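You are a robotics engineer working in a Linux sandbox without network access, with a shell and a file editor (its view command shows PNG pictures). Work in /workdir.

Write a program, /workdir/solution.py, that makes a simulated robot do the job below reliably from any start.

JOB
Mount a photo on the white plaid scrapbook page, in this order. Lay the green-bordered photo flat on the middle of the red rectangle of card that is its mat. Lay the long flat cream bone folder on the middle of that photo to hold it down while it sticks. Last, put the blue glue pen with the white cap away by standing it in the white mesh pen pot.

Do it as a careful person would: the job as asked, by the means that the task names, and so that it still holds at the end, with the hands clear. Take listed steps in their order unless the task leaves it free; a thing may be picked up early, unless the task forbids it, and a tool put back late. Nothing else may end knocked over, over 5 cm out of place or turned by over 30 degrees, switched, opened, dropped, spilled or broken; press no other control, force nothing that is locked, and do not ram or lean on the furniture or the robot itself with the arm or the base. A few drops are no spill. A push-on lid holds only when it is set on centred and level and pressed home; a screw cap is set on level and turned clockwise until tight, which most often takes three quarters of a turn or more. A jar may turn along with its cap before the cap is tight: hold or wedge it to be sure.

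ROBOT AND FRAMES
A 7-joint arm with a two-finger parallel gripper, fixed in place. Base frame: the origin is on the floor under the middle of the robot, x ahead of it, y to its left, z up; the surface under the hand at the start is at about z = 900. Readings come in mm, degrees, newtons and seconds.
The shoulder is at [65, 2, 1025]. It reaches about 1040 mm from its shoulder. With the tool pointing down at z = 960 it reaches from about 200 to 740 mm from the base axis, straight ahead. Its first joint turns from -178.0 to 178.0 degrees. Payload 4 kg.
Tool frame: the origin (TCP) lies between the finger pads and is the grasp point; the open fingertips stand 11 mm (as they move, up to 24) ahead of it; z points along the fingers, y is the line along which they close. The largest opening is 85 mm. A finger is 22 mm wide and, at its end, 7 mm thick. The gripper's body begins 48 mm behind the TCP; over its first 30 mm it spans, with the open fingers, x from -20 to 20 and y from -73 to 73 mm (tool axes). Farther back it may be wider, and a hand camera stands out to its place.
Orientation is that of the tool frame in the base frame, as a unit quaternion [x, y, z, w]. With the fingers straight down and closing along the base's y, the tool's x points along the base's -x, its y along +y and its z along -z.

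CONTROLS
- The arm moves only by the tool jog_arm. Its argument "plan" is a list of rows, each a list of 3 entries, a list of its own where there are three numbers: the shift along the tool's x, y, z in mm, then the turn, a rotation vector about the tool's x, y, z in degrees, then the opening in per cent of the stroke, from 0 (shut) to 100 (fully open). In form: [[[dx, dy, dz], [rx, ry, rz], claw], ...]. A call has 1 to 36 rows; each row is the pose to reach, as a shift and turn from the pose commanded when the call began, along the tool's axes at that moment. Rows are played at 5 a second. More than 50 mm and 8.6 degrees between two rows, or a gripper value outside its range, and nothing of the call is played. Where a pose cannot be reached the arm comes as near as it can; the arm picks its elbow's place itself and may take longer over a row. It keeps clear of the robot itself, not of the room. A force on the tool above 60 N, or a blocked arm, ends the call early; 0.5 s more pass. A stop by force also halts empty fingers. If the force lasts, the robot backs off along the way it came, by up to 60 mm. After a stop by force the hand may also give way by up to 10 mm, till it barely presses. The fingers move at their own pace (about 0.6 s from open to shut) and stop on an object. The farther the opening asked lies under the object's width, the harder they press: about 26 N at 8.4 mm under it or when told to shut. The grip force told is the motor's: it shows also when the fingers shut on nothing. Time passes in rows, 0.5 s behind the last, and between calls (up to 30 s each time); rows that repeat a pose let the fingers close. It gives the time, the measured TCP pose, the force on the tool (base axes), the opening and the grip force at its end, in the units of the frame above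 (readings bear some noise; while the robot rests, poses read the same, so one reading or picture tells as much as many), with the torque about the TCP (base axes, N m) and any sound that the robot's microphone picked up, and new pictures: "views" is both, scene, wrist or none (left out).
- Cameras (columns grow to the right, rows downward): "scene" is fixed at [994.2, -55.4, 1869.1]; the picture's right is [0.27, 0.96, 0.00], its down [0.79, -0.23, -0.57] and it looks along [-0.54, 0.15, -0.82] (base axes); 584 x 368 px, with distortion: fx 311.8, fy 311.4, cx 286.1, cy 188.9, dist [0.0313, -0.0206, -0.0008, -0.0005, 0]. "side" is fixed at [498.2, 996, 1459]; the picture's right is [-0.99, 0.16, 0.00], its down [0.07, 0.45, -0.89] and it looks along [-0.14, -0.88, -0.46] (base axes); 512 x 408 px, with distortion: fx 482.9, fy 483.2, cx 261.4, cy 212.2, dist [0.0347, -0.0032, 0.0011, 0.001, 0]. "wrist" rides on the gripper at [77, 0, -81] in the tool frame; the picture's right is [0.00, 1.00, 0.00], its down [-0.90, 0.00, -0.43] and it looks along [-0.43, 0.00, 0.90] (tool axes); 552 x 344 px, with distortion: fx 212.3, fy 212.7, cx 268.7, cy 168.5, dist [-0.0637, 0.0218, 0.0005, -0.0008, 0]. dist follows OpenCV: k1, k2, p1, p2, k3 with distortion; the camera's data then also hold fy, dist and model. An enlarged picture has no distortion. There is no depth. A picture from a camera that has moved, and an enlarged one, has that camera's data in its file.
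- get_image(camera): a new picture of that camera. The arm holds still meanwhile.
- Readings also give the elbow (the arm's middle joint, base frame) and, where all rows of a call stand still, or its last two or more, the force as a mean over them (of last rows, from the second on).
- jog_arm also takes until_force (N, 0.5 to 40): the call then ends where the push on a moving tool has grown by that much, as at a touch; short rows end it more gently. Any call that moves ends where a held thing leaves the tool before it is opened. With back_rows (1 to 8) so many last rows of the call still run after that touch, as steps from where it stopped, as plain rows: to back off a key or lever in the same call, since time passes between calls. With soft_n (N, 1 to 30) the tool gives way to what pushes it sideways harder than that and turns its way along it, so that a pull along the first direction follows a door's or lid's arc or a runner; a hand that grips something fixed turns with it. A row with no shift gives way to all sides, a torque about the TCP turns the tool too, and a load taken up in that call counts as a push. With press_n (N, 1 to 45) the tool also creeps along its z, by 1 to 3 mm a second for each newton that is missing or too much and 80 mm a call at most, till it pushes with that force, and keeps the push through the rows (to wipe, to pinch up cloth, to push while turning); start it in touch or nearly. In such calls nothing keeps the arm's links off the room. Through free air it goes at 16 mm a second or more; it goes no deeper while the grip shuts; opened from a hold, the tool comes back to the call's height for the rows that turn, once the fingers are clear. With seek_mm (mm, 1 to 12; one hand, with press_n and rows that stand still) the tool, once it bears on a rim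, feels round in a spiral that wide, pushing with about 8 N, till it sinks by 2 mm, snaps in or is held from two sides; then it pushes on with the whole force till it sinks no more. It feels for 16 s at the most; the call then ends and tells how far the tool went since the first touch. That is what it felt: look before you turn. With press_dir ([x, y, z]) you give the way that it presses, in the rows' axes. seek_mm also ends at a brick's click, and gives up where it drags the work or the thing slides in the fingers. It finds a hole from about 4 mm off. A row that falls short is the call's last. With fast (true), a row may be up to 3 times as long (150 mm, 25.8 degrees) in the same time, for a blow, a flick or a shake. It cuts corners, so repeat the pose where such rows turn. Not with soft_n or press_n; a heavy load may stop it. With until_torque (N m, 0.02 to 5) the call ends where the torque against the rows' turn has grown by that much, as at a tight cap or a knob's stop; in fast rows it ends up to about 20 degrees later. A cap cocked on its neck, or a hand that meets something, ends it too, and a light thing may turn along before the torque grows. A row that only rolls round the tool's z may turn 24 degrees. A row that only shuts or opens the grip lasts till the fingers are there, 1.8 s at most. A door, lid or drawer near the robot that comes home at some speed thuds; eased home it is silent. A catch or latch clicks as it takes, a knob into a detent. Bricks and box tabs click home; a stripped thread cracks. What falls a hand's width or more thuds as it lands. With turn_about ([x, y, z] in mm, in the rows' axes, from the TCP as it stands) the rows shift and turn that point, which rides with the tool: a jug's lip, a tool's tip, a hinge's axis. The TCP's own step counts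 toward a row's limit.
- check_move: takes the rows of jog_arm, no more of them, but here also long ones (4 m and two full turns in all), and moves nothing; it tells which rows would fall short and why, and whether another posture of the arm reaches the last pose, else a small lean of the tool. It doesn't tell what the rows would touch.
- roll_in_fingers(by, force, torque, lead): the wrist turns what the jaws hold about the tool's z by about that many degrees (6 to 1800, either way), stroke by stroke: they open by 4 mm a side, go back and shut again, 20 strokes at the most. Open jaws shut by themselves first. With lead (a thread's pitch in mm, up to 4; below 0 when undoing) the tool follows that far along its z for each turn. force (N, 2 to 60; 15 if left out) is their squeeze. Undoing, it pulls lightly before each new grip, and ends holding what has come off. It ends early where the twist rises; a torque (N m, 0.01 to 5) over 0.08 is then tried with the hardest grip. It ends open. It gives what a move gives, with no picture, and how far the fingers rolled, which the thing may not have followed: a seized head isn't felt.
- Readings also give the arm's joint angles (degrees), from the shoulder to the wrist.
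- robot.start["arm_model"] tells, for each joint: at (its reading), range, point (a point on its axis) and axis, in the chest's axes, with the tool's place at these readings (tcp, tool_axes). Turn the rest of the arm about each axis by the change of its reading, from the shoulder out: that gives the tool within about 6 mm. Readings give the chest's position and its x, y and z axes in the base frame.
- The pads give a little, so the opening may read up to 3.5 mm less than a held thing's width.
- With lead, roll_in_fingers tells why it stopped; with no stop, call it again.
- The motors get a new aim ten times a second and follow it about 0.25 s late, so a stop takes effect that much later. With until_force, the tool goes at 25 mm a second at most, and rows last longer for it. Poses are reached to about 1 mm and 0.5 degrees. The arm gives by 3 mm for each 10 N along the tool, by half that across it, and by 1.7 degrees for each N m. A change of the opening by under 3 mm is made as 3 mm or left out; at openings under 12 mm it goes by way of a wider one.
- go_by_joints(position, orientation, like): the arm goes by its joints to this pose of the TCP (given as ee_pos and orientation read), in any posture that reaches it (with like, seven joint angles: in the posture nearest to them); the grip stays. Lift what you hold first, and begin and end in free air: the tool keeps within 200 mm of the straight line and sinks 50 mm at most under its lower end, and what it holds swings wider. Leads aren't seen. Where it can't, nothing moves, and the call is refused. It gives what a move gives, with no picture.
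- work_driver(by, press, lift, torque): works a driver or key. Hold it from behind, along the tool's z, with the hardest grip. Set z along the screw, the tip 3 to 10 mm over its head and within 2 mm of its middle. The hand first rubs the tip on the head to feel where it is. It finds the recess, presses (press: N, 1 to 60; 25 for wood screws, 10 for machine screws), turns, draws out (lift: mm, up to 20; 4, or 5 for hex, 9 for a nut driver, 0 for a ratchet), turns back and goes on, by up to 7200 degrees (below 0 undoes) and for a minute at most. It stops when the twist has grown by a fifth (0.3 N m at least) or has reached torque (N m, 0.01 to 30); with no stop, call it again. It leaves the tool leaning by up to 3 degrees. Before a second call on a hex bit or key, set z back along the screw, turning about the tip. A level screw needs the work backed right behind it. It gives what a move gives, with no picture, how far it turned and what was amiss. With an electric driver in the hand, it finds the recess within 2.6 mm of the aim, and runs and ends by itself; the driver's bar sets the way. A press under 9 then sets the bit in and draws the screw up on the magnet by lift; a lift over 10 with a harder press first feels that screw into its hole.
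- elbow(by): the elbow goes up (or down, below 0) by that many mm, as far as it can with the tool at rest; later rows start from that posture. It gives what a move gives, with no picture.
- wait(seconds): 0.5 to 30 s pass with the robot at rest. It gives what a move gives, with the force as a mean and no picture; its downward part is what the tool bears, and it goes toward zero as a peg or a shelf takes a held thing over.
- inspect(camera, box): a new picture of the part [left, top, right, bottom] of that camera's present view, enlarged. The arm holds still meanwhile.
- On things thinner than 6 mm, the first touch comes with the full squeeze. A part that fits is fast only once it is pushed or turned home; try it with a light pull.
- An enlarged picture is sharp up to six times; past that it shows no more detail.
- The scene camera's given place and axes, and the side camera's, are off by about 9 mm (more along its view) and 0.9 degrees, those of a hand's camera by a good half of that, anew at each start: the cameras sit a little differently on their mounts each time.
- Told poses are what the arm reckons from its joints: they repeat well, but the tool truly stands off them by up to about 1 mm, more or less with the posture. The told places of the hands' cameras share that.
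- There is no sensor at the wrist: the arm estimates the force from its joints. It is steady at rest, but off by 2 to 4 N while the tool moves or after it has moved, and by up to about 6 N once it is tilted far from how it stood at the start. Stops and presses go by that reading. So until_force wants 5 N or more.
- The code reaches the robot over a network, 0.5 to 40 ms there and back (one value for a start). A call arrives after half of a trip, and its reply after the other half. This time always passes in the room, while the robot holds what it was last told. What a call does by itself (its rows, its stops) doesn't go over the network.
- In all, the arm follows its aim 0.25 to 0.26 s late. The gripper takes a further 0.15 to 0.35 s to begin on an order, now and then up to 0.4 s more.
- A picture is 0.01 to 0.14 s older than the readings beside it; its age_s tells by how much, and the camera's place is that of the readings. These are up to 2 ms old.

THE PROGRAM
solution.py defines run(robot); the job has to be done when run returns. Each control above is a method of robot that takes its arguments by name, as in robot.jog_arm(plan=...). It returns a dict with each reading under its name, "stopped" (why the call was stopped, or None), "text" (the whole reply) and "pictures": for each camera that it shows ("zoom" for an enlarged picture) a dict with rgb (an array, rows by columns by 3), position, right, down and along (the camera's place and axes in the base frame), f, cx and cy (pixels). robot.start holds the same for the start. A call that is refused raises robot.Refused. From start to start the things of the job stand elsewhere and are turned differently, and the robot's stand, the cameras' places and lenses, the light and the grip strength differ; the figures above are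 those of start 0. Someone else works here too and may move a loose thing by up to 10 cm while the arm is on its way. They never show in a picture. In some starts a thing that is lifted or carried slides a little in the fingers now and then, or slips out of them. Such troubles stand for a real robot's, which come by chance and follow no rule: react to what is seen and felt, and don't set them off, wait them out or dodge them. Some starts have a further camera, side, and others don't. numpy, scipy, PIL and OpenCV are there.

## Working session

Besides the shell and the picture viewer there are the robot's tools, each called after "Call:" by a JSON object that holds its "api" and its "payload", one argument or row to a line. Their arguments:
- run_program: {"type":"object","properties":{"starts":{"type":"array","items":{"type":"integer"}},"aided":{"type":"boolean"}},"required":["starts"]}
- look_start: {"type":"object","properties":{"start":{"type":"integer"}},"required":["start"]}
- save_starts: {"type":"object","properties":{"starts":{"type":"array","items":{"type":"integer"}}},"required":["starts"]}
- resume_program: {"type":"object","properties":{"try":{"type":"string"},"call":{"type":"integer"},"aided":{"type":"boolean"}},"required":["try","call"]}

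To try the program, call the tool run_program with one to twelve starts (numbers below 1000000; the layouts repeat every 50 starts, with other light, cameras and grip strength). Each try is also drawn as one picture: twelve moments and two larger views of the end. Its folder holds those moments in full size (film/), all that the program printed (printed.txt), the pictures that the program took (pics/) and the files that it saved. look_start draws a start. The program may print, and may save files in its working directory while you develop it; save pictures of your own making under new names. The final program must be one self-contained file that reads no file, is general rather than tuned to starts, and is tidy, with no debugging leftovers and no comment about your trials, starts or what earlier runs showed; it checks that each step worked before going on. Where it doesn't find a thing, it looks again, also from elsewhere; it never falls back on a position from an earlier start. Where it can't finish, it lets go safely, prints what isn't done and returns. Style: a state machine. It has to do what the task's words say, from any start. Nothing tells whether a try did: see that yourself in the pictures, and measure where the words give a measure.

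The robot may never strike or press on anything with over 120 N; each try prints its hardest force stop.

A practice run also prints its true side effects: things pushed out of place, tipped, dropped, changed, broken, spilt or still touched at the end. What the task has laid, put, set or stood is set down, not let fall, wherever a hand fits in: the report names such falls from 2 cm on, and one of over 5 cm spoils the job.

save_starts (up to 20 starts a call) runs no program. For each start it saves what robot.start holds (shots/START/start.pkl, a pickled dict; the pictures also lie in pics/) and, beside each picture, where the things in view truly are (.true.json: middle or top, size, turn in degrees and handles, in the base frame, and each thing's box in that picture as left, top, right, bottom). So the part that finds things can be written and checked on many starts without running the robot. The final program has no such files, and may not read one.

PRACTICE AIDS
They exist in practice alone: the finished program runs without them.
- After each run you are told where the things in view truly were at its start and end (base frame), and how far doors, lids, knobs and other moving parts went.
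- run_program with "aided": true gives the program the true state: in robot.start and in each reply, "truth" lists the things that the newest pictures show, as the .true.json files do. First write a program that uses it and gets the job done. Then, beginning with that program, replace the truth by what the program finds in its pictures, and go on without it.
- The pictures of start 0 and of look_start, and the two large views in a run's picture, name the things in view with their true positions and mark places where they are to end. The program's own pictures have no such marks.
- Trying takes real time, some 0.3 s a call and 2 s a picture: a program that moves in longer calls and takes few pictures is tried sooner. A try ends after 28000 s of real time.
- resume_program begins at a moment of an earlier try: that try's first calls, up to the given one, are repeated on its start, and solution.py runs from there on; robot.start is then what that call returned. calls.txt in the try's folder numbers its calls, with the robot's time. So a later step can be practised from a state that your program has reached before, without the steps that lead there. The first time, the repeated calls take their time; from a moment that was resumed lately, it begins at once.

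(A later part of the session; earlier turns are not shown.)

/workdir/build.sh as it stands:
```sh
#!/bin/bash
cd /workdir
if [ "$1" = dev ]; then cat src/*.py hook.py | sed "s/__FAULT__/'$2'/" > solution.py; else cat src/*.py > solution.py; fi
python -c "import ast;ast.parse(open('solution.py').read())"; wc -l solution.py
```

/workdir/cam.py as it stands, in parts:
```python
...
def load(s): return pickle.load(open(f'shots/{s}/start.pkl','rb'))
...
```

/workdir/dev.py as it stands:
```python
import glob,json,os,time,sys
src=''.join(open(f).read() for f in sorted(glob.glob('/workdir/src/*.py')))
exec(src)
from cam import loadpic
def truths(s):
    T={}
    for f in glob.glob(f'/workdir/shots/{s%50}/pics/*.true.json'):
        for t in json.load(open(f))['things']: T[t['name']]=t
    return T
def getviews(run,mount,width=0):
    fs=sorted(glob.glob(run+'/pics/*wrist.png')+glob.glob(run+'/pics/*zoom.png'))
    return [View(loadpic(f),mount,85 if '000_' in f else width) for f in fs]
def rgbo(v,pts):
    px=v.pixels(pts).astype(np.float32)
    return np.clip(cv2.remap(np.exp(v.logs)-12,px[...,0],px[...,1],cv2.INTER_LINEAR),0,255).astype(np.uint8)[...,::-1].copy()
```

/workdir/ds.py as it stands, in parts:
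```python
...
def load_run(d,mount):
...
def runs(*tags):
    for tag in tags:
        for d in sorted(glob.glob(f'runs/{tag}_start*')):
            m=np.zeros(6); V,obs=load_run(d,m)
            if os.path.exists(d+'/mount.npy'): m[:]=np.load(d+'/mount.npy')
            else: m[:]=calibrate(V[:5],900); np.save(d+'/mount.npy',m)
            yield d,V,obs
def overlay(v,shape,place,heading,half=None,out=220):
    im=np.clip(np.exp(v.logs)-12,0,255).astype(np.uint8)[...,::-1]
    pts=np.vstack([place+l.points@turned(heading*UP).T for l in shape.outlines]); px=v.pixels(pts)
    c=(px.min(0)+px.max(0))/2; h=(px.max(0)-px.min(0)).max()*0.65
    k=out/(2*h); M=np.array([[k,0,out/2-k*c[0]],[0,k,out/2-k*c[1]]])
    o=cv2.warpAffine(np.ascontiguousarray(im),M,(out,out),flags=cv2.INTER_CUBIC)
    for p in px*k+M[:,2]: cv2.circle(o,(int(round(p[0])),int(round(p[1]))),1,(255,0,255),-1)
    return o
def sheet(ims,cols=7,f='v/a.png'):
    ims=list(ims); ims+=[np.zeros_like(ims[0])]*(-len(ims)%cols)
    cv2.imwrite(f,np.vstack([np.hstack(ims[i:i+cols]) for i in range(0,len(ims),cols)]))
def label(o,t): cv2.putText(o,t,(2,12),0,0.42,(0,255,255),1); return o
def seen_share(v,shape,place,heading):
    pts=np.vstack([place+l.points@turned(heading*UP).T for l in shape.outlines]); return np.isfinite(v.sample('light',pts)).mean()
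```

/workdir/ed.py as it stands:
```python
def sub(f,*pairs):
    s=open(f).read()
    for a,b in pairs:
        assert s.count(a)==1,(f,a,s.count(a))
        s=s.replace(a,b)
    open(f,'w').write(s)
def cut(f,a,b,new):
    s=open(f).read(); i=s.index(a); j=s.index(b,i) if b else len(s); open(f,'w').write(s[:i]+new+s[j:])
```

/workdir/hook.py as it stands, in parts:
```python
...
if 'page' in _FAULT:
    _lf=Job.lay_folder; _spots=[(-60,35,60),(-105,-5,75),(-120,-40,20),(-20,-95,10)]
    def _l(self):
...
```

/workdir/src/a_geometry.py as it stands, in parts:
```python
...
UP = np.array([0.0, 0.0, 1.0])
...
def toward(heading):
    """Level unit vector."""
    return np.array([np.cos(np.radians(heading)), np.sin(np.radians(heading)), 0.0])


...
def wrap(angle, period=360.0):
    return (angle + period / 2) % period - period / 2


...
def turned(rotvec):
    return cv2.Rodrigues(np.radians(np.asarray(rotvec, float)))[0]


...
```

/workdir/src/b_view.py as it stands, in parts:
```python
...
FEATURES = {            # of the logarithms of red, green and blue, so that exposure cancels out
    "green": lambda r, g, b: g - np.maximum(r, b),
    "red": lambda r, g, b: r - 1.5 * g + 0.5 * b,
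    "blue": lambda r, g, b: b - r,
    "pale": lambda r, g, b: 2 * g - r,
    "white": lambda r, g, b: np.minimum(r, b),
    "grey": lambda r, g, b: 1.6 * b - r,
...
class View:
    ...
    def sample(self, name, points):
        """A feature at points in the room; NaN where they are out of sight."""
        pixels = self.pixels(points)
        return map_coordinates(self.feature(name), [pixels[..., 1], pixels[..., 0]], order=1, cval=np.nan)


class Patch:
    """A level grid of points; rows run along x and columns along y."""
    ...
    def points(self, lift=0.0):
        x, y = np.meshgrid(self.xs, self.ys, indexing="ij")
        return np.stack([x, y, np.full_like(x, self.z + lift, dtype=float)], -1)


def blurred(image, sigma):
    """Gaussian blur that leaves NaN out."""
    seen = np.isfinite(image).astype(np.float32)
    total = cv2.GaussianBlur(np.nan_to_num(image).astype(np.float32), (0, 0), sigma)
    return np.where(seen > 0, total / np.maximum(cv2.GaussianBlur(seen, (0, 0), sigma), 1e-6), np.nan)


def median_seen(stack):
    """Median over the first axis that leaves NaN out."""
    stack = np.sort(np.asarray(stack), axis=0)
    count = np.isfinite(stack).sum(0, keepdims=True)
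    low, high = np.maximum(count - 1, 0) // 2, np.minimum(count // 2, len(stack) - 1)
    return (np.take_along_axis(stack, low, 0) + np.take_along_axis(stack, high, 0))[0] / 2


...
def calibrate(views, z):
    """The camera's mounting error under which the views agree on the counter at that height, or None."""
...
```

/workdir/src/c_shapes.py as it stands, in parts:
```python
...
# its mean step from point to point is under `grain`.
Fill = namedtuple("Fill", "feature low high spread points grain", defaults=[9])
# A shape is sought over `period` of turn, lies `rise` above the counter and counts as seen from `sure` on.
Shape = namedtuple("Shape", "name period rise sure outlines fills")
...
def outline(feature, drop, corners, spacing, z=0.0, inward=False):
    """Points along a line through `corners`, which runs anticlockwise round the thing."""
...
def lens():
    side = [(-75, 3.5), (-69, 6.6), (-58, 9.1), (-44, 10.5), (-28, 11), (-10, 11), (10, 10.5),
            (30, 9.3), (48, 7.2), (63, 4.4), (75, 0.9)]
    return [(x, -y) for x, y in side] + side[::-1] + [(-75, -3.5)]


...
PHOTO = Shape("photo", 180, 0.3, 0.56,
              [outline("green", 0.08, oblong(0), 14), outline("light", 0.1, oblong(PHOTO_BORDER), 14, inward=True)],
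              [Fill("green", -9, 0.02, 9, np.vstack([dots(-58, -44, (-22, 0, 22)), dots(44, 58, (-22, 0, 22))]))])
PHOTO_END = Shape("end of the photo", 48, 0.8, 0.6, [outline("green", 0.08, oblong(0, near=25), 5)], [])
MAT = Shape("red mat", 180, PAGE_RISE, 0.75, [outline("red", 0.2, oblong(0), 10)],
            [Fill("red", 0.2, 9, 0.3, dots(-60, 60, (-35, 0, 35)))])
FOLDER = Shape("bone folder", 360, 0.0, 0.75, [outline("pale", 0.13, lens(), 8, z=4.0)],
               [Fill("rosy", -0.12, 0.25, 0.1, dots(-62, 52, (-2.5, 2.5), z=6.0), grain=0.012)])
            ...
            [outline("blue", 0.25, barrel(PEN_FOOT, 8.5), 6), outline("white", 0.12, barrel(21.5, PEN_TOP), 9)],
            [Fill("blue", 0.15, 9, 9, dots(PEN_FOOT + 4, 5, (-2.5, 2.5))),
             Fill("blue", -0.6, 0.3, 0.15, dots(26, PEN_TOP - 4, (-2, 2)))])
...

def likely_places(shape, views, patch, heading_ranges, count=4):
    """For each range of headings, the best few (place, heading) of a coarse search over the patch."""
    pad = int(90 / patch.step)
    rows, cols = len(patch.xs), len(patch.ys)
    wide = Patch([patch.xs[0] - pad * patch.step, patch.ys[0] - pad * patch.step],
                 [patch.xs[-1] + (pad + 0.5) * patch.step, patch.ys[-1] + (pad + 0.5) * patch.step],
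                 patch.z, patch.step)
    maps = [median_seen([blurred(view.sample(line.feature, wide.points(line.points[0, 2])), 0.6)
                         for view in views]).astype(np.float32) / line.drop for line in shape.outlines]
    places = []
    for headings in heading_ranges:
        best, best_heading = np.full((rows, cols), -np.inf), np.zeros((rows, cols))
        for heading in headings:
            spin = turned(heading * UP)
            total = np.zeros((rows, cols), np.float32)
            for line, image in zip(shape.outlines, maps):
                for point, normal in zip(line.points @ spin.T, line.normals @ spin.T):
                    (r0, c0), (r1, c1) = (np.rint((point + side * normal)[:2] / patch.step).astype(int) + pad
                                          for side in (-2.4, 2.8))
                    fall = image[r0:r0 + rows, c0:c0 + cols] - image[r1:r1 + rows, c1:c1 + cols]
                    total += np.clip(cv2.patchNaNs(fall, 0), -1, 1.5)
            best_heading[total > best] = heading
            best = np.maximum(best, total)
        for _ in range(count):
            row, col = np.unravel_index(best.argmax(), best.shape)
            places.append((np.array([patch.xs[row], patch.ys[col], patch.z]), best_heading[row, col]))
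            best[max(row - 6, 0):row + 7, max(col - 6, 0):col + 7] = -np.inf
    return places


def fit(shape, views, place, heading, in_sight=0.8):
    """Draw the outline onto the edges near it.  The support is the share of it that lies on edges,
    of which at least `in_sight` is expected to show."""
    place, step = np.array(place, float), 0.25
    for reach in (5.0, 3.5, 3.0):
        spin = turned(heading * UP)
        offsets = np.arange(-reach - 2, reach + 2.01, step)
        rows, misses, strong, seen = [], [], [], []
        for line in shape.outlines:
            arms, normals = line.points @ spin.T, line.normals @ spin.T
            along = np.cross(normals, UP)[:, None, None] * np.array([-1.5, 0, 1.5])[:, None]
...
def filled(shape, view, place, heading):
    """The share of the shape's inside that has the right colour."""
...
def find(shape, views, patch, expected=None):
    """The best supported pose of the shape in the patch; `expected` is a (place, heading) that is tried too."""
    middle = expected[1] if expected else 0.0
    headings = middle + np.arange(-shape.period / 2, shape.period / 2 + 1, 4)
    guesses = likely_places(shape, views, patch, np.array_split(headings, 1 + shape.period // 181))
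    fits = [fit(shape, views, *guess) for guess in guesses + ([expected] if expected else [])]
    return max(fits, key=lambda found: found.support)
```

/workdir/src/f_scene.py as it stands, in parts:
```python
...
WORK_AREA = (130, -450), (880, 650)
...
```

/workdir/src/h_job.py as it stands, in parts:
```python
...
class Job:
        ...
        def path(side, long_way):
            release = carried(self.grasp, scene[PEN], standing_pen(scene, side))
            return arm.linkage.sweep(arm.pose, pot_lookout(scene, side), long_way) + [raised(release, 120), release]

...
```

```bash
cd /workdir && for s in 1 2 3; do echo == $s; grep -E "NOTE|find bone|confirm bone|EXC" runs/018_start$s/log.txt | sed -n '4,32p' | cut -c1-110 | awk '{printf "%s | ", $0; if (NR%2==0) print ""}' | tr -s ' '; done; cat > t15.py <<'E'
from ds import *
ims=[]
for d,V,obs in runs('018'):
    o=[x for x in obs if x[1]=='bone folder' and V[x[0]].state=='CHECK_FOLDER']
    for i,n,p,h in o[:6]:
        ims.append(label(overlay(V[i],FOLDER._replace(outlines=[FOLDER.outlines[0]._replace(points=FOLDER.outlines[0].points[::3])]),p,h,out=250),'%s %.2f'%(d[5:],fit(FOLDER,[V[i]],p,h).support)))
sheet(ims,6)
E
python t15.py
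```

```text
== 1
 confirm bone folder [332.8, 301.5, 900.0] 88.5 s1.00 err -0.2 1.5 0.5 | confirm bone folder [332.2, 302.1, 900.0] 88.5 s1.00 err -0.8 2.1 0.5 | 
 NOTE fault: folder dropped -60 35 60 | find bone folder 1 [631.3, 130.1, 900.0] -114.7 s1.00 err 1.3 0.1 0.3 | 
 find bone folder 1 [631.3, 129.7, 900.0] -114.6 s0.98 err 1.3 -0.3 0.4 | confirm bone folder [629.2, 125.4, 900.0] -114.6 s0.86 err -0.8 -4.6 0.4 | 
 confirm bone folder [630.6, 130.1, 900.0] -115.5 s0.67 err -0.4 1.1 -0.5 | NOTE fault: folder dropped -105 -5 75 | 
 find bone folder 1 [580.0, 91.2, 900.0] -103.4 s0.93 err 1.0 0.2 0.6 | find bone folder 1 [579.7, 91.8, 900.0] -103.5 s0.95 err 0.7 0.8 0.5 | 
 confirm bone folder [579.8, 93.6, 900.0] -103.5 s0.98 err 0.8 2.6 0.5 | confirm bone folder [579.7, 93.2, 900.0] -103.5 s0.76 err 0.7 2.2 0.5 | 
 NOTE fault: folder dropped -120 -40 20 | find bone folder 1 [565.6, 60.4, 900.0] 20.3 s0.90 err 1.6 1.4 0.3 | 
 find bone folder 1 [565.8, 60.5, 900.0] 20.3 s0.93 err 1.8 1.5 0.3 | confirm bone folder [564.7, 59.9, 900.0] 20.4 s0.93 err 0.7 0.9 0.4 | 
 confirm bone folder [565.0, 59.6, 900.0] 20.5 s0.91 err -0.0 0.6 0.5 | NOTE fault: folder dropped -20 -95 10 | 
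 find bone folder 1 [658.9, 1.6, 900.0] 19.5 s0.07 err -3.1 -1.4 10.5 | find bone folder 1 [550.8, 42.7, 900.0] -136.5 s0.00 err -111.2 39.7 -145.5 | 
 find bone folder 5 [547.1, 37.4, 900.0] -133.1 s0.43 err -114.9 34.4 -142.1 | find bone folder 1 [536.6, 101.1, 900.0] -133.6 s0.00 err -125.4 98.1 -142.6 | 
 EXC Setback("the bone folder isn't to be seen") | find bone folder 1 [537.2, 102.0, 900.0] -133.7 s0.00 err -124.8 99.0 -142.7 | 
 find bone folder 1 [536.3, 102.1, 900.0] -134.0 s0.00 err -125.7 99.1 -143.0 | find bone folder 5 [269.2, -360.2, 900.0] -0.2 s0.40 err -392.8 -363.2 -9.2 | 
 find bone folder 1 [283.7, -310.9, 900.0] 1.8 s0.32 err -378.3 -313.9 -7.2 | EXC Setback("the bone folder isn't to be seen") | 
 find bone folder 1 [294.6, -322.4, 900.0] 1.0 s0.41 err -367.4 -325.4 -8.0 | == 2
 confirm bone folder [301.1, 238.4, 900.0] -88.6 s1.00 err 1.1 -0.6 0.4 | confirm bone folder [300.9, 238.4, 900.0] -88.6 s0.97 err 0.9 -0.6 0.4 | 
 NOTE fault: folder dropped -60 35 60 | find bone folder 1 [674.7, 28.6, 900.0] -119.3 s0.86 err 0.7 -0.4 0.7 | 
 find bone folder 1 [674.8, 28.4, 900.0] -119.4 s0.79 err 0.8 -0.6 0.6 | confirm bone folder [674.3, 27.6, 900.0] -119.6 s0.79 err 0.3 -1.4 0.4 | 
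 confirm bone folder [672.7, 25.2, 900.0] -119.3 s0.79 err -2.3 -3.8 0.7 | NOTE fault: folder dropped -105 -5 75 | 
 find bone folder 1 [629.5, -7.5, 900.0] -104.3 s0.98 err 0.5 0.5 0.7 | find bone folder 1 [629.5, -7.0, 900.0] -104.4 s1.00 err 0.5 1.0 0.6 | 
 confirm bone folder [629.8, -5.5, 900.0] -104.4 s0.95 err 0.8 2.5 0.6 | confirm bone folder [629.7, -5.6, 900.0] -104.3 s0.92 err 0.7 2.4 0.7 | 
 NOTE fault: folder dropped -120 -40 20 | find bone folder 1 [709.2, -132.9, 900.0] -131.5 s0.00 err 98.2 -92.9 -151.5 | 
 find bone folder 1 [600.0, -97.1, 900.0] -133.3 s0.00 err -11.0 -57.1 -153.3 | find bone folder 5 [617.4, -78.8, 900.0] 47.3 s0.01 err 6.4 -38.8 27.3 | 
 find bone folder 1 [612.4, -36.7, 900.0] 20.1 s0.92 err 1.4 3.3 0.1 | find bone folder 1 [613.0, -38.0, 900.0] 19.9 s0.88 err 2.0 2.0 -0.1 | 
 confirm bone folder [611.5, -38.8, 900.0] 20.0 s0.90 err 0.5 1.2 0.0 | confirm bone folder [611.3, -39.1, 900.0] 19.9 s0.88 err 0.3 0.9 -0.1 | 
 NOTE fault: folder dropped -20 -95 10 | find bone folder 1 [715.9, -92.7, 900.0] 20.3 s0.18 err 7.9 2.3 9.3 | 
 find bone folder 1 [715.4, -92.0, 900.0] 19.3 s0.29 err 7.4 3.0 8.3 | find bone folder 5 [141.9, 150.8, 900.0] -66.4 s0.08 err -566.1 245.8 -77.4 | 
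 find bone folder 1 [214.8, 104.7, 900.0] 94.1 s0.45 err -493.2 199.7 83.1 | EXC Setback("the bone folder isn't to be seen") | 
 find bone folder 1 [194.7, 148.6, 900.0] -92.9 s0.28 err -513.3 243.6 -103.9 | find bone folder 1 [193.8, 222.1, 900.0] -86.5 s0.60 err -514.2 317.1 -97.5 | 
 find bone folder 5 [618.7, -76.5, 900.0] 48.6 s0.02 err -89.3 18.5 37.6 | == 3
 confirm bone folder [302.9, 243.3, 900.0] 47.1 s1.00 err -0.1 -0.7 0.1 | confirm bone folder [302.3, 242.3, 900.0] 47.0 s1.00 err -0.7 -1.7 0.0 | 
 NOTE fault: folder dropped -60 35 60 | find bone folder 1 [625.4, 31.0, 900.0] 59.5 s0.98 err 0.4 0.0 0.5 | 
 find bone folder 1 [625.4, 30.7, 900.0] 59.4 s0.98 err 0.4 -0.3 0.4 | confirm bone folder [624.8, 29.3, 900.0] 59.4 s0.90 err -0.2 -1.7 0.4 | 
 confirm bone folder [624.5, 29.4, 900.0] 58.9 s0.90 err -0.5 -1.6 -0.1 | NOTE fault: folder dropped -105 -5 75 | 
 find bone folder 1 [580.2, -10.7, 900.0] 74.2 s0.98 err 0.2 0.3 0.2 | find bone folder 1 [580.6, -10.7, 900.0] 74.1 s0.98 err 0.6 0.3 0.1 | 
 confirm bone folder [580.3, -11.9, 900.0] 74.1 s0.95 err 0.3 -0.9 0.1 | confirm bone folder [579.8, -13.0, 900.0] 74.0 s0.83 err -0.2 -2.0 0.0 | 
 NOTE fault: folder dropped -120 -40 20 | find bone folder 1 [564.0, -44.3, 900.0] 19.1 s0.95 err -0.0 0.7 0.1 | 
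 find bone folder 1 [564.2, -44.3, 900.0] 19.0 s0.98 err 0.2 0.7 0.0 | confirm bone folder [562.8, -44.9, 900.0] 19.1 s0.93 err -1.2 0.1 0.1 | 
 confirm bone folder [562.8, -45.5, 900.0] 19.4 s0.80 err -1.2 -0.5 0.4 | NOTE fault: folder dropped -20 -95 10 | 
 find bone folder 1 [666.4, -94.9, 900.0] 17.8 s0.20 err 4.4 4.1 7.8 | find bone folder 1 [666.6, -94.3, 900.0] 17.3 s0.31 err 4.6 4.7 7.3 | 
 find bone folder 5 [545.9, -29.4, 900.0] 47.6 s0.52 err -116.1 69.6 37.6 | find bone folder 1 [536.9, -4.6, 900.0] -132.1 s0.00 err -125.1 94.4 -142.1 | 
 EXC Setback("the bone folder isn't to be seen") | find bone folder 1 [535.6, -5.7, 900.0] -131.7 s0.00 err -126.4 93.3 -141.7 | 
 find bone folder 1 [578.5, -33.8, 900.0] 47.3 s0.00 err -83.5 65.2 37.3 | find bone folder 5 [550.4, -99.1, 900.0] -136.2 s0.52 err -111.6 -0.1 -146.2 | 
 find bone folder 1 [587.2, -25.8, 900.0] 46.6 s0.00 err -74.8 73.2 36.6 | EXC Setback("the bone folder isn't to be seen") | 
 find bone folder 1 [549.7, -63.5, 900.0] 47.1 s0.00 err -112.3 35.5 37.1 | 
```

View /workdir/v/a.png

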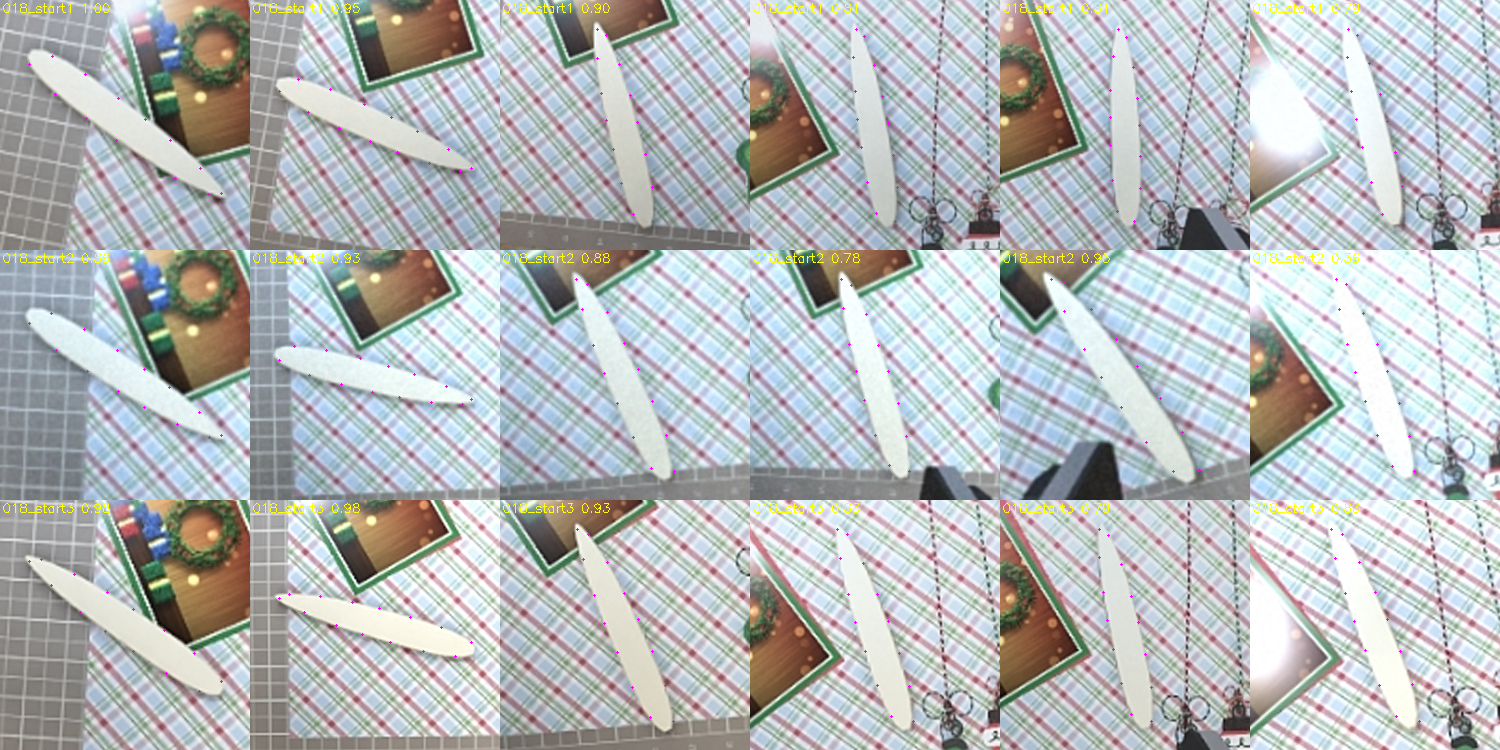

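```bash
cd /workdir && cat > e.py <<'E'
from ed import *
cut('src/c_shapes.py','def likely_places','def fit(','''def likely_places(shape, views, patch, heading_ranges, count=4):
    """For each range of headings, the best few (place, heading) of a coarse search over the patch."""
    pad = int(90 / patch.step)
    rows, cols = len(patch.xs), len(patch.ys)
    wide = Patch([patch.xs[0] - pad * patch.step, patch.ys[0] - pad * patch.step],
                 [patch.xs[-1] + (pad + 0.5) * patch.step, patch.ys[-1] + (pad + 0.5) * patch.step],
                 patch.z, patch.step)

    def map_of(part):
        grid = wide.points(part.points[0, 2])
        return median_seen([blurred(view.sample(part.feature, grid), 0.6) for view in views]).astype(np.float32)

    def under(image, point):
        """What lies under that point of the shape, for each place of the patch."""
        row, col = np.rint(point[:2] / patch.step).astype(int) + pad
        return image[row:row + rows, col:col + cols]

    edges = [(line, map_of(line) / line.drop) for line in shape.outlines]
    grains = [(fill, roughness(map_of(fill)) / fill.grain) for fill in shape.fills if fill.grain < ANY]
    places = []
    for headings in heading_ranges:
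        best, best_heading = np.full((rows, cols), -np.inf), np.zeros((rows, cols))
        for heading in headings:
            spin = turned(heading * UP)
            total = np.zeros((rows, cols), np.float32)
            for line, image in edges:
                for point, normal in zip(line.points @ spin.T, line.normals @ spin.T):
                    fall = under(image, point - 2.4 * normal) - under(image, point + 2.8 * normal)
                    total += np.clip(cv2.patchNaNs(fall, 0), -1, 1.5)
            for fill, image in grains:
                total -= sum(np.minimum(under(image, point), 1.5) for point in fill.points @ spin.T)
            best_heading[total > best] = heading
            best = np.maximum(best, total)
        for _ in range(count):
            row, col = np.unravel_index(best.argmax(), best.shape)
            places.append((np.array([patch.xs[row], patch.ys[col], patch.z]), best_heading[row, col]))
            best[max(row - 6, 0):row + 7, max(col - 6, 0):col + 7] = -np.inf
    return places


''')
sub('src/c_shapes.py',
('Fill = namedtuple("Fill", "feature low high spread points grain", defaults=[9])','ANY = np.inf\nFill = namedtuple("Fill", "feature low high spread points grain", defaults=[ANY])'),
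('Fill("green", -9, 0.02, 9,','Fill("green", -ANY, 0.02, ANY,'),
('Fill("red", 0.2, 9, 0.3,','Fill("red", 0.2, ANY, 0.3,'),
('Fill("blue", 0.15, 9, 9,','Fill("blue", 0.15, ANY, ANY,'),
('Shape("bone folder", 360, 0.0, 0.75,','Shape("bone folder", 360, 0.0, 0.72,'))
sub('src/b_view.py',('def median_seen(stack):','''def roughness(image):
    """The size of the step from cell to cell."""
    return np.nan_to_num(np.hypot(*np.gradient(image)))


def median_seen(stack):'''))
E
python e.py; cat > t18.py <<'E'
from ds import *
from multiprocessing import Pool
def job(d):
    m=np.zeros(6); V,obs=load_run(d,m)
    if os.path.exists(d+'/mount.npy'): m[:]=np.load(d+'/mount.npy')
    else: m[:]=calibrate(V[:5],900); np.save(d+'/mount.npy',m)
    out=[]
    s=int(d.split('start')[1]); f0=truths(s)['bone folder']
    f=find(FOLDER,V[:5],Patch(*WORK_AREA,900,2.0))
    out.append((d[5:],'survey',f.support,np.linalg.norm((f.place-f0['centre'])[:2]),wrap(f.heading-f0['yaw']),0))
    for i,name,p,h in obs:
        if name=='bone folder' and seen_share(V[i],FOLDER,p,h)>0.8 and V[i].state!='SLIDE_PHOTO':
            f=find(FOLDER,[V[i]],Patch(p-130+17,p+130+17,900,2.0))
            out.append((d[5:],V[i].state+str(i),f.support,np.linalg.norm((f.place-p)[:2]),wrap(f.heading-h),fit(FOLDER,[V[i]],p,h).support))
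    return out
if __name__=='__main__':
    ds_=sorted(glob.glob('runs/01[2-8]_start*'))
    with Pool(2) as P: R=sum(P.map(job,ds_),[])
    print(len(R))
    for r in R:
        if r[3]>5 or abs(r[4])>3 or r[2]<.75: print('%s %s s%.2f err %.0f %.0f at truth %.2f'%r)
E
time python t18.py
```

```text
227
012_start16 CHECK_FOLDER17 s0.83 err 5 0 at truth 0.79
013_start20 PICK_FOLDER18 s0.74 err 3 0 at truth 0.74
013_start20 PICK_FOLDER20 s0.74 err 3 0 at truth 0.74
013_start20 PICK_FOLDER24 s0.74 err 2 0 at truth 0.74
016_start4 survey s0.74 err 0 1 at truth 0.00
018_start1 CHECK_FOLDER53 s0.74 err 3 1 at truth 0.76
018_start1 CHECK_FOLDER60 s0.76 err 12 -179 at truth 0.76
018_start2 CHECK_FOLDER36 s0.00 err 108 -147 at truth 0.36
018_start2 CHECK_FOLDER37 s0.00 err 114 -146 at truth 0.60
018_start2 CHECK_FOLDER51 s0.74 err 2 0 at truth 0.74
018_start2 CHECK_FOLDER52 s0.60 err 3 0 at truth 0.62
018_start2 CHECK_FOLDER53 s0.69 err 14 180 at truth 0.67
018_start2 CHECK_FOLDER60 s0.69 err 1 0 at truth 0.71
018_start2 CHECK_FOLDER61 s0.00 err 90 -142 at truth 0.26
018_start2 CHECK_FOLDER67 s0.62 err 6 0 at truth 0.62
018_start2 CHECK_FOLDER69 s0.62 err 2 0 at truth 0.62
018_start2 CHECK_FOLDER77 s0.00 err 131 -147 at truth 0.33
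018_start2 CHECK_FOLDER83 s0.00 err 112 -144 at truth 0.50
018_start2 CHECK_FOLDER84 s0.00 err 90 -143 at truth 0.36
018_start2 CHECK_FOLDER91 s0.67 err 3 0 at truth 0.69
018_start3 CHECK_FOLDER53 s0.79 err 20 180 at truth 0.76
018_start3 CHECK_FOLDER61 s0.79 err 12 179 at truth 0.79
018_start3 CHECK_FOLDER62 s0.71 err 2 -0 at truth 0.71
018_start3 CHECK_FOLDER69 s0.62 err 15 180 at truth 0.62
real	1m14.605s
user	1m57.769s
sys	0m4.360s
```

```bash
cd /workdir && cat > t19.py <<'E'
from ds import *
for d,V,obs in runs('018'):
    for i,name,p,h in obs:
        v=V[i]
        if name=='bone folder' and seen_share(v,FOLDER,p,h)>0.8 and v.state=='CHECK_FOLDER' and i<70 and (d[-1]=='2' or i>50):
            r=[]
            for drop in (.13,.1,.07,.05):
                S=FOLDER._replace(outlines=[outline('pale',drop,lens(),8,z=4.0)],fills=[])
                r.append(fit(S,[v],p,h).support)
            for drop in (.1,.07,.05):
                S=FOLDER._replace(outlines=[outline('light',drop,lens(),8,z=4.0)],fills=[])
                r.append(fit(S,[v],p,h).support)
            f=fit(FOLDER,[v],p,h)
            val=v.sample('rosy',f.place+FOLDER.fills[0].points@turned(f.heading*UP).T)
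            print(d[5:],i,np.round(r,2),'grain %.4f'%np.nanmean(np.abs(np.diff(val))),'fill %.2f'%filled(FOLDER,v,f.place,f.heading))
E
python t19.py
```

```text
018_start1 52 [0.81 0.83 0.88 0.88 0.9  0.95 0.95] grain 0.0025 fill 1.00
018_start1 53 [0.76 0.76 0.79 0.79 0.88 0.86 0.88] grain 0.0035 fill 1.00
018_start1 54 [0.79 0.81 0.83 0.88 0.93 0.93 0.93] grain 0.0027 fill 1.00
018_start1 60 [0.76 0.79 0.81 0.86 0.93 0.95 0.95] grain 0.0039 fill 1.00
018_start1 61 [0.83 0.88 0.9  0.93 0.93 0.95 0.95] grain 0.0018 fill 1.00
018_start1 62 [0.79 0.83 0.88 0.88 0.95 0.95 0.95] grain 0.0035 fill 1.00
018_start2 17 [0.86 0.86 0.86 0.86 0.88 0.88 0.88] grain 0.0066 fill 1.00
018_start2 21 [0.93 0.98 0.98 0.98 1.   1.   1.  ] grain 0.0055 fill 1.00
018_start2 25 [0.88 0.88 0.88 0.88 0.88 0.88 0.88] grain 0.0068 fill 1.00
018_start2 26 [0.78 0.83 0.83 0.85 0.88 0.88 0.88] grain 0.0049 fill 1.00
018_start2 32 [0.95 0.95 0.95 0.95 0.95 0.95 0.95] grain 0.0083 fill 1.00
018_start2 36 [0.36 0.43 0.48 0.57 0.76 0.81 0.83] grain 0.0056 fill 1.00
018_start2 37 [0.6  0.64 0.67 0.71 0.88 0.93 0.93] grain 0.0071 fill 1.00
018_start2 51 [0.74 0.74 0.79 0.81 0.95 0.98 0.98] grain 0.0066 fill 1.00
018_start2 52 [0.62 0.71 0.76 0.79 0.88 0.93 0.93] grain 0.0068 fill 1.00
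018_start2 53 [0.67 0.71 0.79 0.81 0.93 0.95 0.95] grain 0.0079 fill 1.00
018_start2 59 [0.74 0.79 0.79 0.85 0.85 0.85 0.85] grain 0.0068 fill 1.00
018_start2 60 [0.71 0.74 0.76 0.79 0.88 0.95 0.93] grain 0.0083 fill 1.00
018_start2 61 [0.26 0.29 0.31 0.38 0.5  0.52 0.69] grain 0.0017 fill 1.00
018_start2 67 [0.62 0.68 0.71 0.74 0.82 0.85 0.91] grain 0.0078 fill 1.00
018_start2 68 [0.83 0.83 0.88 0.88 0.95 0.95 0.95] grain 0.0073 fill 1.00
018_start2 69 [0.62 0.69 0.71 0.71 0.86 0.88 0.93] grain 0.0056 fill 1.00
018_start3 52 [0.9  0.93 0.93 0.93 0.95 0.98 0.98] grain 0.0023 fill 1.00
018_start3 53 [0.76 0.81 0.81 0.81 0.86 0.93 0.95] grain 0.0028 fill 1.00
018_start3 54 [0.79 0.86 0.88 0.88 0.83 0.9  0.9 ] grain 0.0021 fill 1.00
018_start3 60 [0.88 0.9  0.9  0.9  0.9  0.95 0.95] grain 0.0019 fill 1.00
018_start3 61 [0.79 0.81 0.9  0.88 0.95 0.95 0.95] grain 0.0023 fill 1.00
018_start3 62 [0.71 0.79 0.81 0.83 0.81 0.83 0.88] grain 0.0019 fill 1.00
018_start3 68 [0.88 0.88 0.9  0.9  0.93 0.95 0.95] grain 0.0014 fill 1.00
018_start3 69 [0.62 0.71 0.74 0.79 0.79 0.86 0.83] grain 0.0009 fill 1.00
```

```bash
cd /workdir && cat > t20.py <<'E'
from ds import *
from multiprocessing import Pool
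FEATURES['p15']=lambda r,g,b:1.4*g-0.4*r
VAR=[('pale',.13),('p15',.09),('light',.1),('light',.07)]
def job(d):
    m=np.load(d+'/mount.npy'); V,obs=load_run(d,m)
    out=[]
    s=int(d.split('start')[1]); T=truths(s); f0=T['bone folder']; mat=np.array(T['red matted photo']['centre'],float)
    for k,(ft,drop) in enumerate(VAR):
        S=FOLDER._replace(outlines=[outline(ft,drop,lens(),8,z=4.0)])
        patch=Patch(*WORK_AREA,900,2.0)
        hs=np.arange(-180,181,4); G=likely_places(S,V[:5],patch,np.array_split(hs,2),6)
        F=[fit(S,V[:5],*g) for g in G]
        near=[np.linalg.norm((f.place-f0['centre'])[:2])<50 for f in F]
        out.append((k,'survey',d,max([f.support for f,n in zip(F,near) if n]+[0]),0))
        out.append((k,'false',d,max([f.support for f,n in zip(F,near) if not n]+[0]),0))
        for i,name,p,h in obs:
            if name=='bone folder' and seen_share(V[i],FOLDER,p,h)>0.8 and V[i].state!='SLIDE_PHOTO' and i<70:
                f=find(S,[V[i]],Patch(p-90+17,p+90+17,900,2.0))
                out.append((k,'page' if '018' in d else 'visit',d,f.support,np.linalg.norm((f.place-p)[:2])))
        for i,v in enumerate(V[:5]):
            if np.isfinite(v.sample('light',(mat+[-30,-120,0])[None]))[0]:
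                f=find(S,[v],Patch(mat+[-150,-220,0],mat+[100,-70,0],900,2.0)); out.append((k,'plaid',d,f.support,0))
    return out
if __name__=='__main__':
    ds_=sorted(glob.glob('runs/01[2-8]_start*'))
    with Pool(2) as P: R=sum(P.map(job,ds_),[])
    for k,var in enumerate(VAR):
        print(var)
        for kind in ('survey','visit','page','false','plaid'):
            a=np.array([r[3:] for r in R if r[0]==k and r[1]==kind])
            print('  %-7s'%kind,len(a),np.percentile(a[:,0],[0,2,10,50,90,98,100]).round(2),'err>4:',(a[:,1]>4).sum(),'med %.1f'%np.median(a[:,1]))
E
time python t20.py
```

```text
('pale', 0.13)
  survey  41 [0.74 0.89 0.95 1.   1.   1.   1.  ] err>4: 0 med 0.0
  visit   113 [0.74 0.75 0.83 0.98 1.   1.   1.  ] err>4: 1 med 1.1
  page    61 [0.   0.   0.62 0.86 0.98 1.   1.  ] err>4: 10 med 2.3
  false   41 [0.11 0.24 0.33 0.57 0.67 0.69 0.71] err>4: 0 med 0.0
  plaid   122 [0.   0.   0.04 0.36 0.64 0.7  0.71] err>4: 0 med 0.0
('p15', 0.09)
  survey  41 [0.74 0.89 0.95 1.   1.   1.   1.  ] err>4: 0 med 0.0
  visit   113 [0.74 0.75 0.86 0.98 1.   1.   1.  ] err>4: 0 med 1.1
  page    61 [0.45 0.69 0.83 0.93 0.98 1.   1.  ] err>4: 7 med 2.5
  false   41 [0.27 0.27 0.44 0.57 0.67 0.7  0.74] err>4: 0 med 0.0
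  plaid   122 [0.   0.   0.04 0.4  0.64 0.69 0.71] err>4: 0 med 0.0
('light', 0.1)
  survey  41 [0.79 0.9  0.98 1.   1.   1.   1.  ] err>4: 0 med 0.0
  visit   113 [0.74 0.75 0.86 0.98 1.   1.   1.  ] err>4: 0 med 1.1
  page    61 [0.57 0.78 0.86 0.95 0.98 1.   1.  ] err>4: 4 med 2.3
  false   41 [0.   0.   0.   0.48 0.62 0.63 0.64] err>4: 0 med 0.0
  plaid   122 [0.   0.   0.02 0.33 0.62 0.67 0.69] err>4: 0 med 0.0
('light', 0.07)
  survey  41 [0.83 0.91 0.98 1.   1.   1.   1.  ] err>4: 0 med 0.0
  visit   113 [0.74 0.77 0.86 0.98 1.   1.   1.  ] err>4: 2 med 1.1
  page    61 [0.67 0.81 0.88 0.95 1.   1.   1.  ] err>4: 7 med 2.3
  false   41 [0.26 0.28 0.39 0.57 0.64 0.7  0.71] err>4: 0 med 0.0
  plaid   122 [0.   0.   0.03 0.41 0.64 0.69 0.71] err>4: 0 med 0.0
real	4m39.884s
user	7m42.169s
sys	0m12.703s
```

```bash
cd /workdir && cat > t21.py <<'E'
from ds import *
rng=np.random.default_rng(0)
VAR=[('pale',.13),('light',.1),('light',.13)]
T=[[] for _ in VAR];F=[[] for _ in VAR];G=[[] for _ in VAR]
for d,V,obs in runs('012','013','014','015','016','017','018'):
    k=0;last=None
    for l in open(d+'/log.txt'):
        if re.match(r'  #\d+ (get_image|inspect)',l): k+=1
        m=re.match(r'     confirm bone folder (\[.*\]) (\S+) s(\S+) err (\S+) (\S+) (\S+)',l)
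        if m:
            v=V[k-1]; p=np.array(eval(m[1])); p[:2]-=[float(m[4]),float(m[5])]; h=float(m[2])-float(m[6])
            if np.hypot(float(m[4]),float(m[5]))>20: continue
            offs=[rng.uniform(35,80)*toward(h+rng.choice([-1,1])*rng.uniform(45,135)) for _ in range(4)]
            for j,(ft,drop) in enumerate(VAR):
                S=FOLDER._replace(outlines=[outline(ft,drop,lens(),8,z=4.0)],fills=[])
                T[j].append(fit(S,[v],p,h,.4).support)
                F[j]+=[fit(S,[v],p+o,h,.4).support for o in offs]
                G[j]+=[fit(S,[v],p+o*toward(h),h,.4).support for o in (-60,60)]
for j,var in enumerate(VAR): print(var,len(T[j]),'true',np.percentile(T[j],[0,2,10,50]).round(2),'aside',np.percentile(F[j],[50,90,98,100]).round(2),'along',np.percentile(G[j],[10,50,90,100]).round(2))
E
time python t21.py
```

```text
('pale', 0.13) 128 true [0.55 0.61 0.83 0.98] aside [0.24 0.37 0.5  0.83] along [0.29 0.4  0.55 0.71]
('light', 0.1) 128 true [0.55 0.61 0.84 0.98] aside [0.27 0.42 0.53 0.82] along [0.29 0.38 0.58 0.71]
('light', 0.13) 128 true [0.52 0.61 0.83 0.98] aside [0.21 0.35 0.5  0.82] along [0.28 0.4  0.57 0.71]
real	0m26.677s
user	0m26.056s
sys	0m0.642s
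```

```bash
cd /workdir && cat > e.py <<'E'
from ed import *
sub('src/c_shapes.py',('outline("pale", 0.13,','outline("light", 0.1,'))
sub('src/b_view.py',('''    "pale": lambda r, g, b: 2 * g - r,\n''',''))
sub('hook.py',("[(-60,35,60),(-105,-5,75),(-120,-40,20),(-20,-95,10)]","[(-90,-60,130),(-20,-95,10)]"))
E
python e.py; grep -n '"pale"\|"grey"\|"white"' src/*.py | cut -c1-100; ./build.sh dev page
```

```text
src/b_view.py:9:    "white": lambda r, g, b: np.minimum(r, b),
src/b_view.py:10:    "grey": lambda r, g, b: 1.6 * b - r,
src/c_shapes.py:70:            [outline("blue", 0.25, barrel(PEN_FOOT, 8.5), 6), outline("white", 0.
src/c_shapes.py:74:            [outline("grey", 0.07, ring(POT_RADIUS - 0.3), 20, z=POT_HEIGHT - 2),
1473 solution.py
```

Call:
{"api": "run_program", "payload": {
  "starts": [2,55,57],
  "aided": true
}}

```text
start 2: the program ran to its end; ended at 302 s after 152 calls; force stops 0; side effects: pen pot was pushed out of place; picture: runs/019_start2/film.png
truly, at the start (base frame, mm): green matted photo middle [370.0, -20.0, 900.0], its own corners [[321.0, 47.0, 900.0], [330.0, -93.0, 900.0], [419.0, -87.0, 900.0], [410.0, 53.0, 900.0]], 100% lying open; red matted photo middle [735.0, -5.0, 903.0], its own corners [[692.0, -76.0, 903.0], [817.0, -14.0, 903.0], [778.0, 66.0, 903.0], [652.0, 4.0, 903.0]], 100% lying open; bone folder middle [300.0, 239.0, 903.0], turned -89.0 degrees; glue pen middle [732.0, -297.0, 909.0], turned -84.0 degrees; pen pot middle [379.0, 295.0, 949.0], turned -64.0 degrees
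truly, at the end (base frame, mm): green matted photo middle [735.0, -7.0, 904.0], its own corners [[778.0, 64.0, 904.0], [652.0, 2.0, 904.0], [692.0, -78.0, 904.0], [817.0, -16.0, 904.0]], 100% lying open; red matted photo middle [736.0, -7.0, 903.0], its own corners [[692.0, -78.0, 903.0], [818.0, -16.0, 903.0], [779.0, 64.0, 903.0], [653.0, 2.0, 903.0]], 100% lying open; bone folder middle [734.0, -4.0, 907.0], turned -154.0 degrees; glue pen middle [373.0, 220.0, 964.0], turned 0.0 degrees; pen pot middle [374.0, 242.0, 949.0], turned -63.0 degrees; pen cap middle [372.0, 210.0, 1012.0], turned 0.0 degrees; rubber roller middle [530.0, 560.0, 916.0], turned to 0.0 degrees (shut 0.0, open 360.0); journaling card middle [650.0, 360.0, 900.0], its own corners [[617.0, 413.0, 900.0], [608.0, 313.0, 900.0], [684.0, 307.0, 900.0], [692.0, 406.0, 900.0]], 100% lying open; brayer roller middle [601.0, 559.0, 910.0], turned -90.0 degrees
truly, parts that move: tape gun cover turns from 0 (shut) to 120 (open) degrees: -0 at the start, -0 to -0 on the way, -0 at the end; tape gun trigger slides from 0 (shut) to 6 (open) mm: -0 at the start, -0 to -0 on the way, -0 at the end; tape gun roller turns from 0 (shut) to 360 (open) degrees: 0 at the start, 0 to 0 on the way, 0 at the end; rubber roller turns from 0 (shut) to 360 (open) degrees: 0 at the start, 0 to 0 on the way, 0 at the end
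PICK_FOLDER: the pen pot is no longer where it was
LAY_FOLDER: dropped
LAY_FOLDER: dropped
All done.

start 55: the program ran to its end; ended at 293 s after 154 calls; force stops 0; side effects: none; picture: runs/019_start55/film.png
truly, at the start (base frame, mm): green matted photo middle [370.0, 30.0, 900.0], its own corners [[321.0, 97.0, 900.0], [330.0, -43.0, 900.0], [419.0, -37.0, 900.0], [410.0, 103.0, 900.0]], 100% lying open; red matted photo middle [735.0, 45.0, 903.0], its own corners [[692.0, -26.0, 903.0], [817.0, 36.0, 903.0], [778.0, 116.0, 903.0], [652.0, 54.0, 903.0]], 100% lying open; bone folder middle [265.0, 273.0, 903.0], turned 40.0 degrees; glue pen middle [732.0, -247.0, 909.0], turned -84.0 degrees; pen pot middle [431.0, 334.0, 949.0], turned 162.0 degrees; top drawer middle [457.0, 400.0, 779.0], slid to 0.0 (shut 0.0, open 475.0); journaling card middle [650.0, 410.0, 900.0], its own corners [[617.0, 463.0, 900.0], [608.0, 363.0, 900.0], [684.0, 357.0, 900.0], [692.0, 456.0, 900.0]], 100% lying open; rubber roller middle [530.0, 610.0, 916.0], turned to 0.0 degrees (shut 0.0, open 360.0)
truly, at the end (base frame, mm): green matted photo middle [734.0, 45.0, 904.0], its own corners [[777.0, 116.0, 904.0], [651.0, 54.0, 904.0], [691.0, -26.0, 904.0], [816.0, 36.0, 904.0]], 100% lying open; red matted photo middle [735.0, 45.0, 903.0], its own corners [[692.0, -26.0, 903.0], [817.0, 35.0, 903.0], [778.0, 115.0, 903.0], [652.0, 54.0, 903.0]], 100% lying open; bone folder middle [733.0, 44.0, 907.0], turned 27.0 degrees; glue pen middle [431.0, 312.0, 965.0], turned -1.0 degrees; pen pot middle [431.0, 334.0, 949.0], turned 162.0 degrees; pen cap middle [431.0, 302.0, 1012.0], turned -1.0 degrees; rubber roller middle [530.0, 610.0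, 916.0], turned to 0.0 degrees (shut 0.0, open 360.0); journaling card middle [650.0, 410.0, 900.0], its own corners [[617.0, 463.0, 900.0], [608.0, 363.0, 900.0], [684.0, 357.0, 900.0], [692.0, 456.0, 900.0]], 100% lying open; brayer roller middle [601.0, 609.0, 910.0], turned -90.0 degrees; top drawer middle [457.0, 400.0, 779.0], slid to 0.0 (shut 0.0, open 475.0)
truly, parts that move: top drawer slides from 0 (shut) to 475 (open) mm: 0 at the start, 0 to 0 on the way, 0 at the end; rubber roller turns from 0 (shut) to 360 (open) degrees: 0 at the start, 0 to 0 on the way, 0 at the end; tape gun cover turns from 0 (shut) to 120 (open) degrees: -0 at the start, -0 to -0 on the way, -0 at the end; tape gun trigger slides from 0 (shut) to 6 (open) mm: -0 at the start, -0 to -0 on the way, -0 at the end; tape gun roller turns from 0 (shut) to 360 (open) degrees: 0 at the start, 0 to 0 on the way, 0 at the end; left cupboard door turns from 0 (shut) to 108 (open) degrees: 0 at the start, 0 to 0 on the way, 0 at the end; second drawer slides from 0 (shut) to 475 (open) mm: 0 at the start, 0 to 0 on the way, 0 at the end; embosser lever turns from 0 (shut) to 30 (open) degrees: -0 at the start, -0 to -0 on the way, -0 at the end
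PICK_FOLDER: the bone folder is no longer where it was
LAY_FOLDER: dropped
LAY_FOLDER: dropped
All done.

start 57: the program ran to its end; ended at 302 s after 154 calls; force stops 0; side effects: none; picture: runs/019_start57/film.png
truly, at the start (base frame, mm): green matted photo middle [320.0, 30.0, 900.0], its own corners [[271.0, 97.0, 900.0], [280.0, -43.0, 900.0], [369.0, -37.0, 900.0], [360.0, 103.0, 900.0]], 100% lying open; red matted photo middle [685.0, 45.0, 903.0], its own corners [[642.0, -26.0, 903.0], [767.0, 36.0, 903.0], [728.0, 116.0, 903.0], [602.0, 54.0, 903.0]], 100% lying open; bone folder middle [232.0, 230.0, 903.0], turned -29.0 degrees; glue pen middle [682.0, -247.0, 909.0], turned -84.0 degrees; pen pot middle [213.0, 492.0, 949.0], turned -171.0 degrees; round paper ornament middle [558.0, -90.0, 905.0], turned 0.0 degrees; striped paper ornament middle [570.0, -132.0, 905.0], turned 1.0 degrees; bow tail middle [534.0, -170.0, 906.0]; paper bell middle [549.0, -173.0, 905.0], turned 0.0 degrees; plaid scrapbook page middle [650.0, -50.0, 903.0], its own corners [[497.0, -202.0, 903.0], [802.0, -203.0, 903.0], [802.0, 102.0, 903.0], [498.0, 102.0, 903.0]], 100% lying open
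truly, at the end (base frame, mm): green matted photo middle [682.0, 45.0, 904.0], its own corners [[724.0, 116.0, 904.0], [600.0, 53.0, 904.0], [640.0, -27.0, 904.0], [765.0, 37.0, 904.0]], 100% lying open; red matted photo middle [684.0, 44.0, 903.0], its own corners [[642.0, -27.0, 903.0], [767.0, 36.0, 903.0], [727.0, 115.0, 903.0], [602.0, 53.0, 903.0]], 100% lying open; bone folder middle [682.0, 44.0, 907.0], turned 27.0 degrees; glue pen middle [214.0, 470.0, 965.0], turned -1.0 degrees; pen pot middle [213.0, 492.0, 949.0], turned -171.0 degrees; pen cap middle [214.0, 460.0, 1012.0], turned -1.0 degrees; rubber roller middle [480.0, 610.0, 916.0], turned to 0.0 degrees (shut 0.0, open 360.0); brayer roller middle [551.0, 609.0, 910.0], turned -90.0 degrees
truly, parts that move: tape gun cover turns from 0 (shut) to 120 (open) degrees: -0 at the start, -0 to -0 on the way, -0 at the end; tape gun roller turns from 0 (shut) to 360 (open) degrees: 0 at the start, 0 to 0 on the way, 0 at the end; rubber roller turns from 0 (shut) to 360 (open) degrees: 0 at the start, 0 to 0 on the way, 0 at the end; top drawer slides from 0 (shut) to 475 (open) mm: 0 at the start, 0 to 0 on the way, 0 at the end; embosser lever turns from 0 (shut) to 30 (open) degrees: -0 at the start, -0 to -0 on the way, -0 at the end; left cupboard door turns from 0 (shut) to 108 (open) degrees: 0 at the start, 0 to 0 on the way, 0 at the end; second drawer slides from 0 (shut) to 475 (open) mm: 0 at the start, 0 to 0 on the way, 0 at the end
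PICK_FOLDER: the bone folder is no longer where it was
LAY_FOLDER: dropped
LAY_FOLDER: dropped
All done.
```

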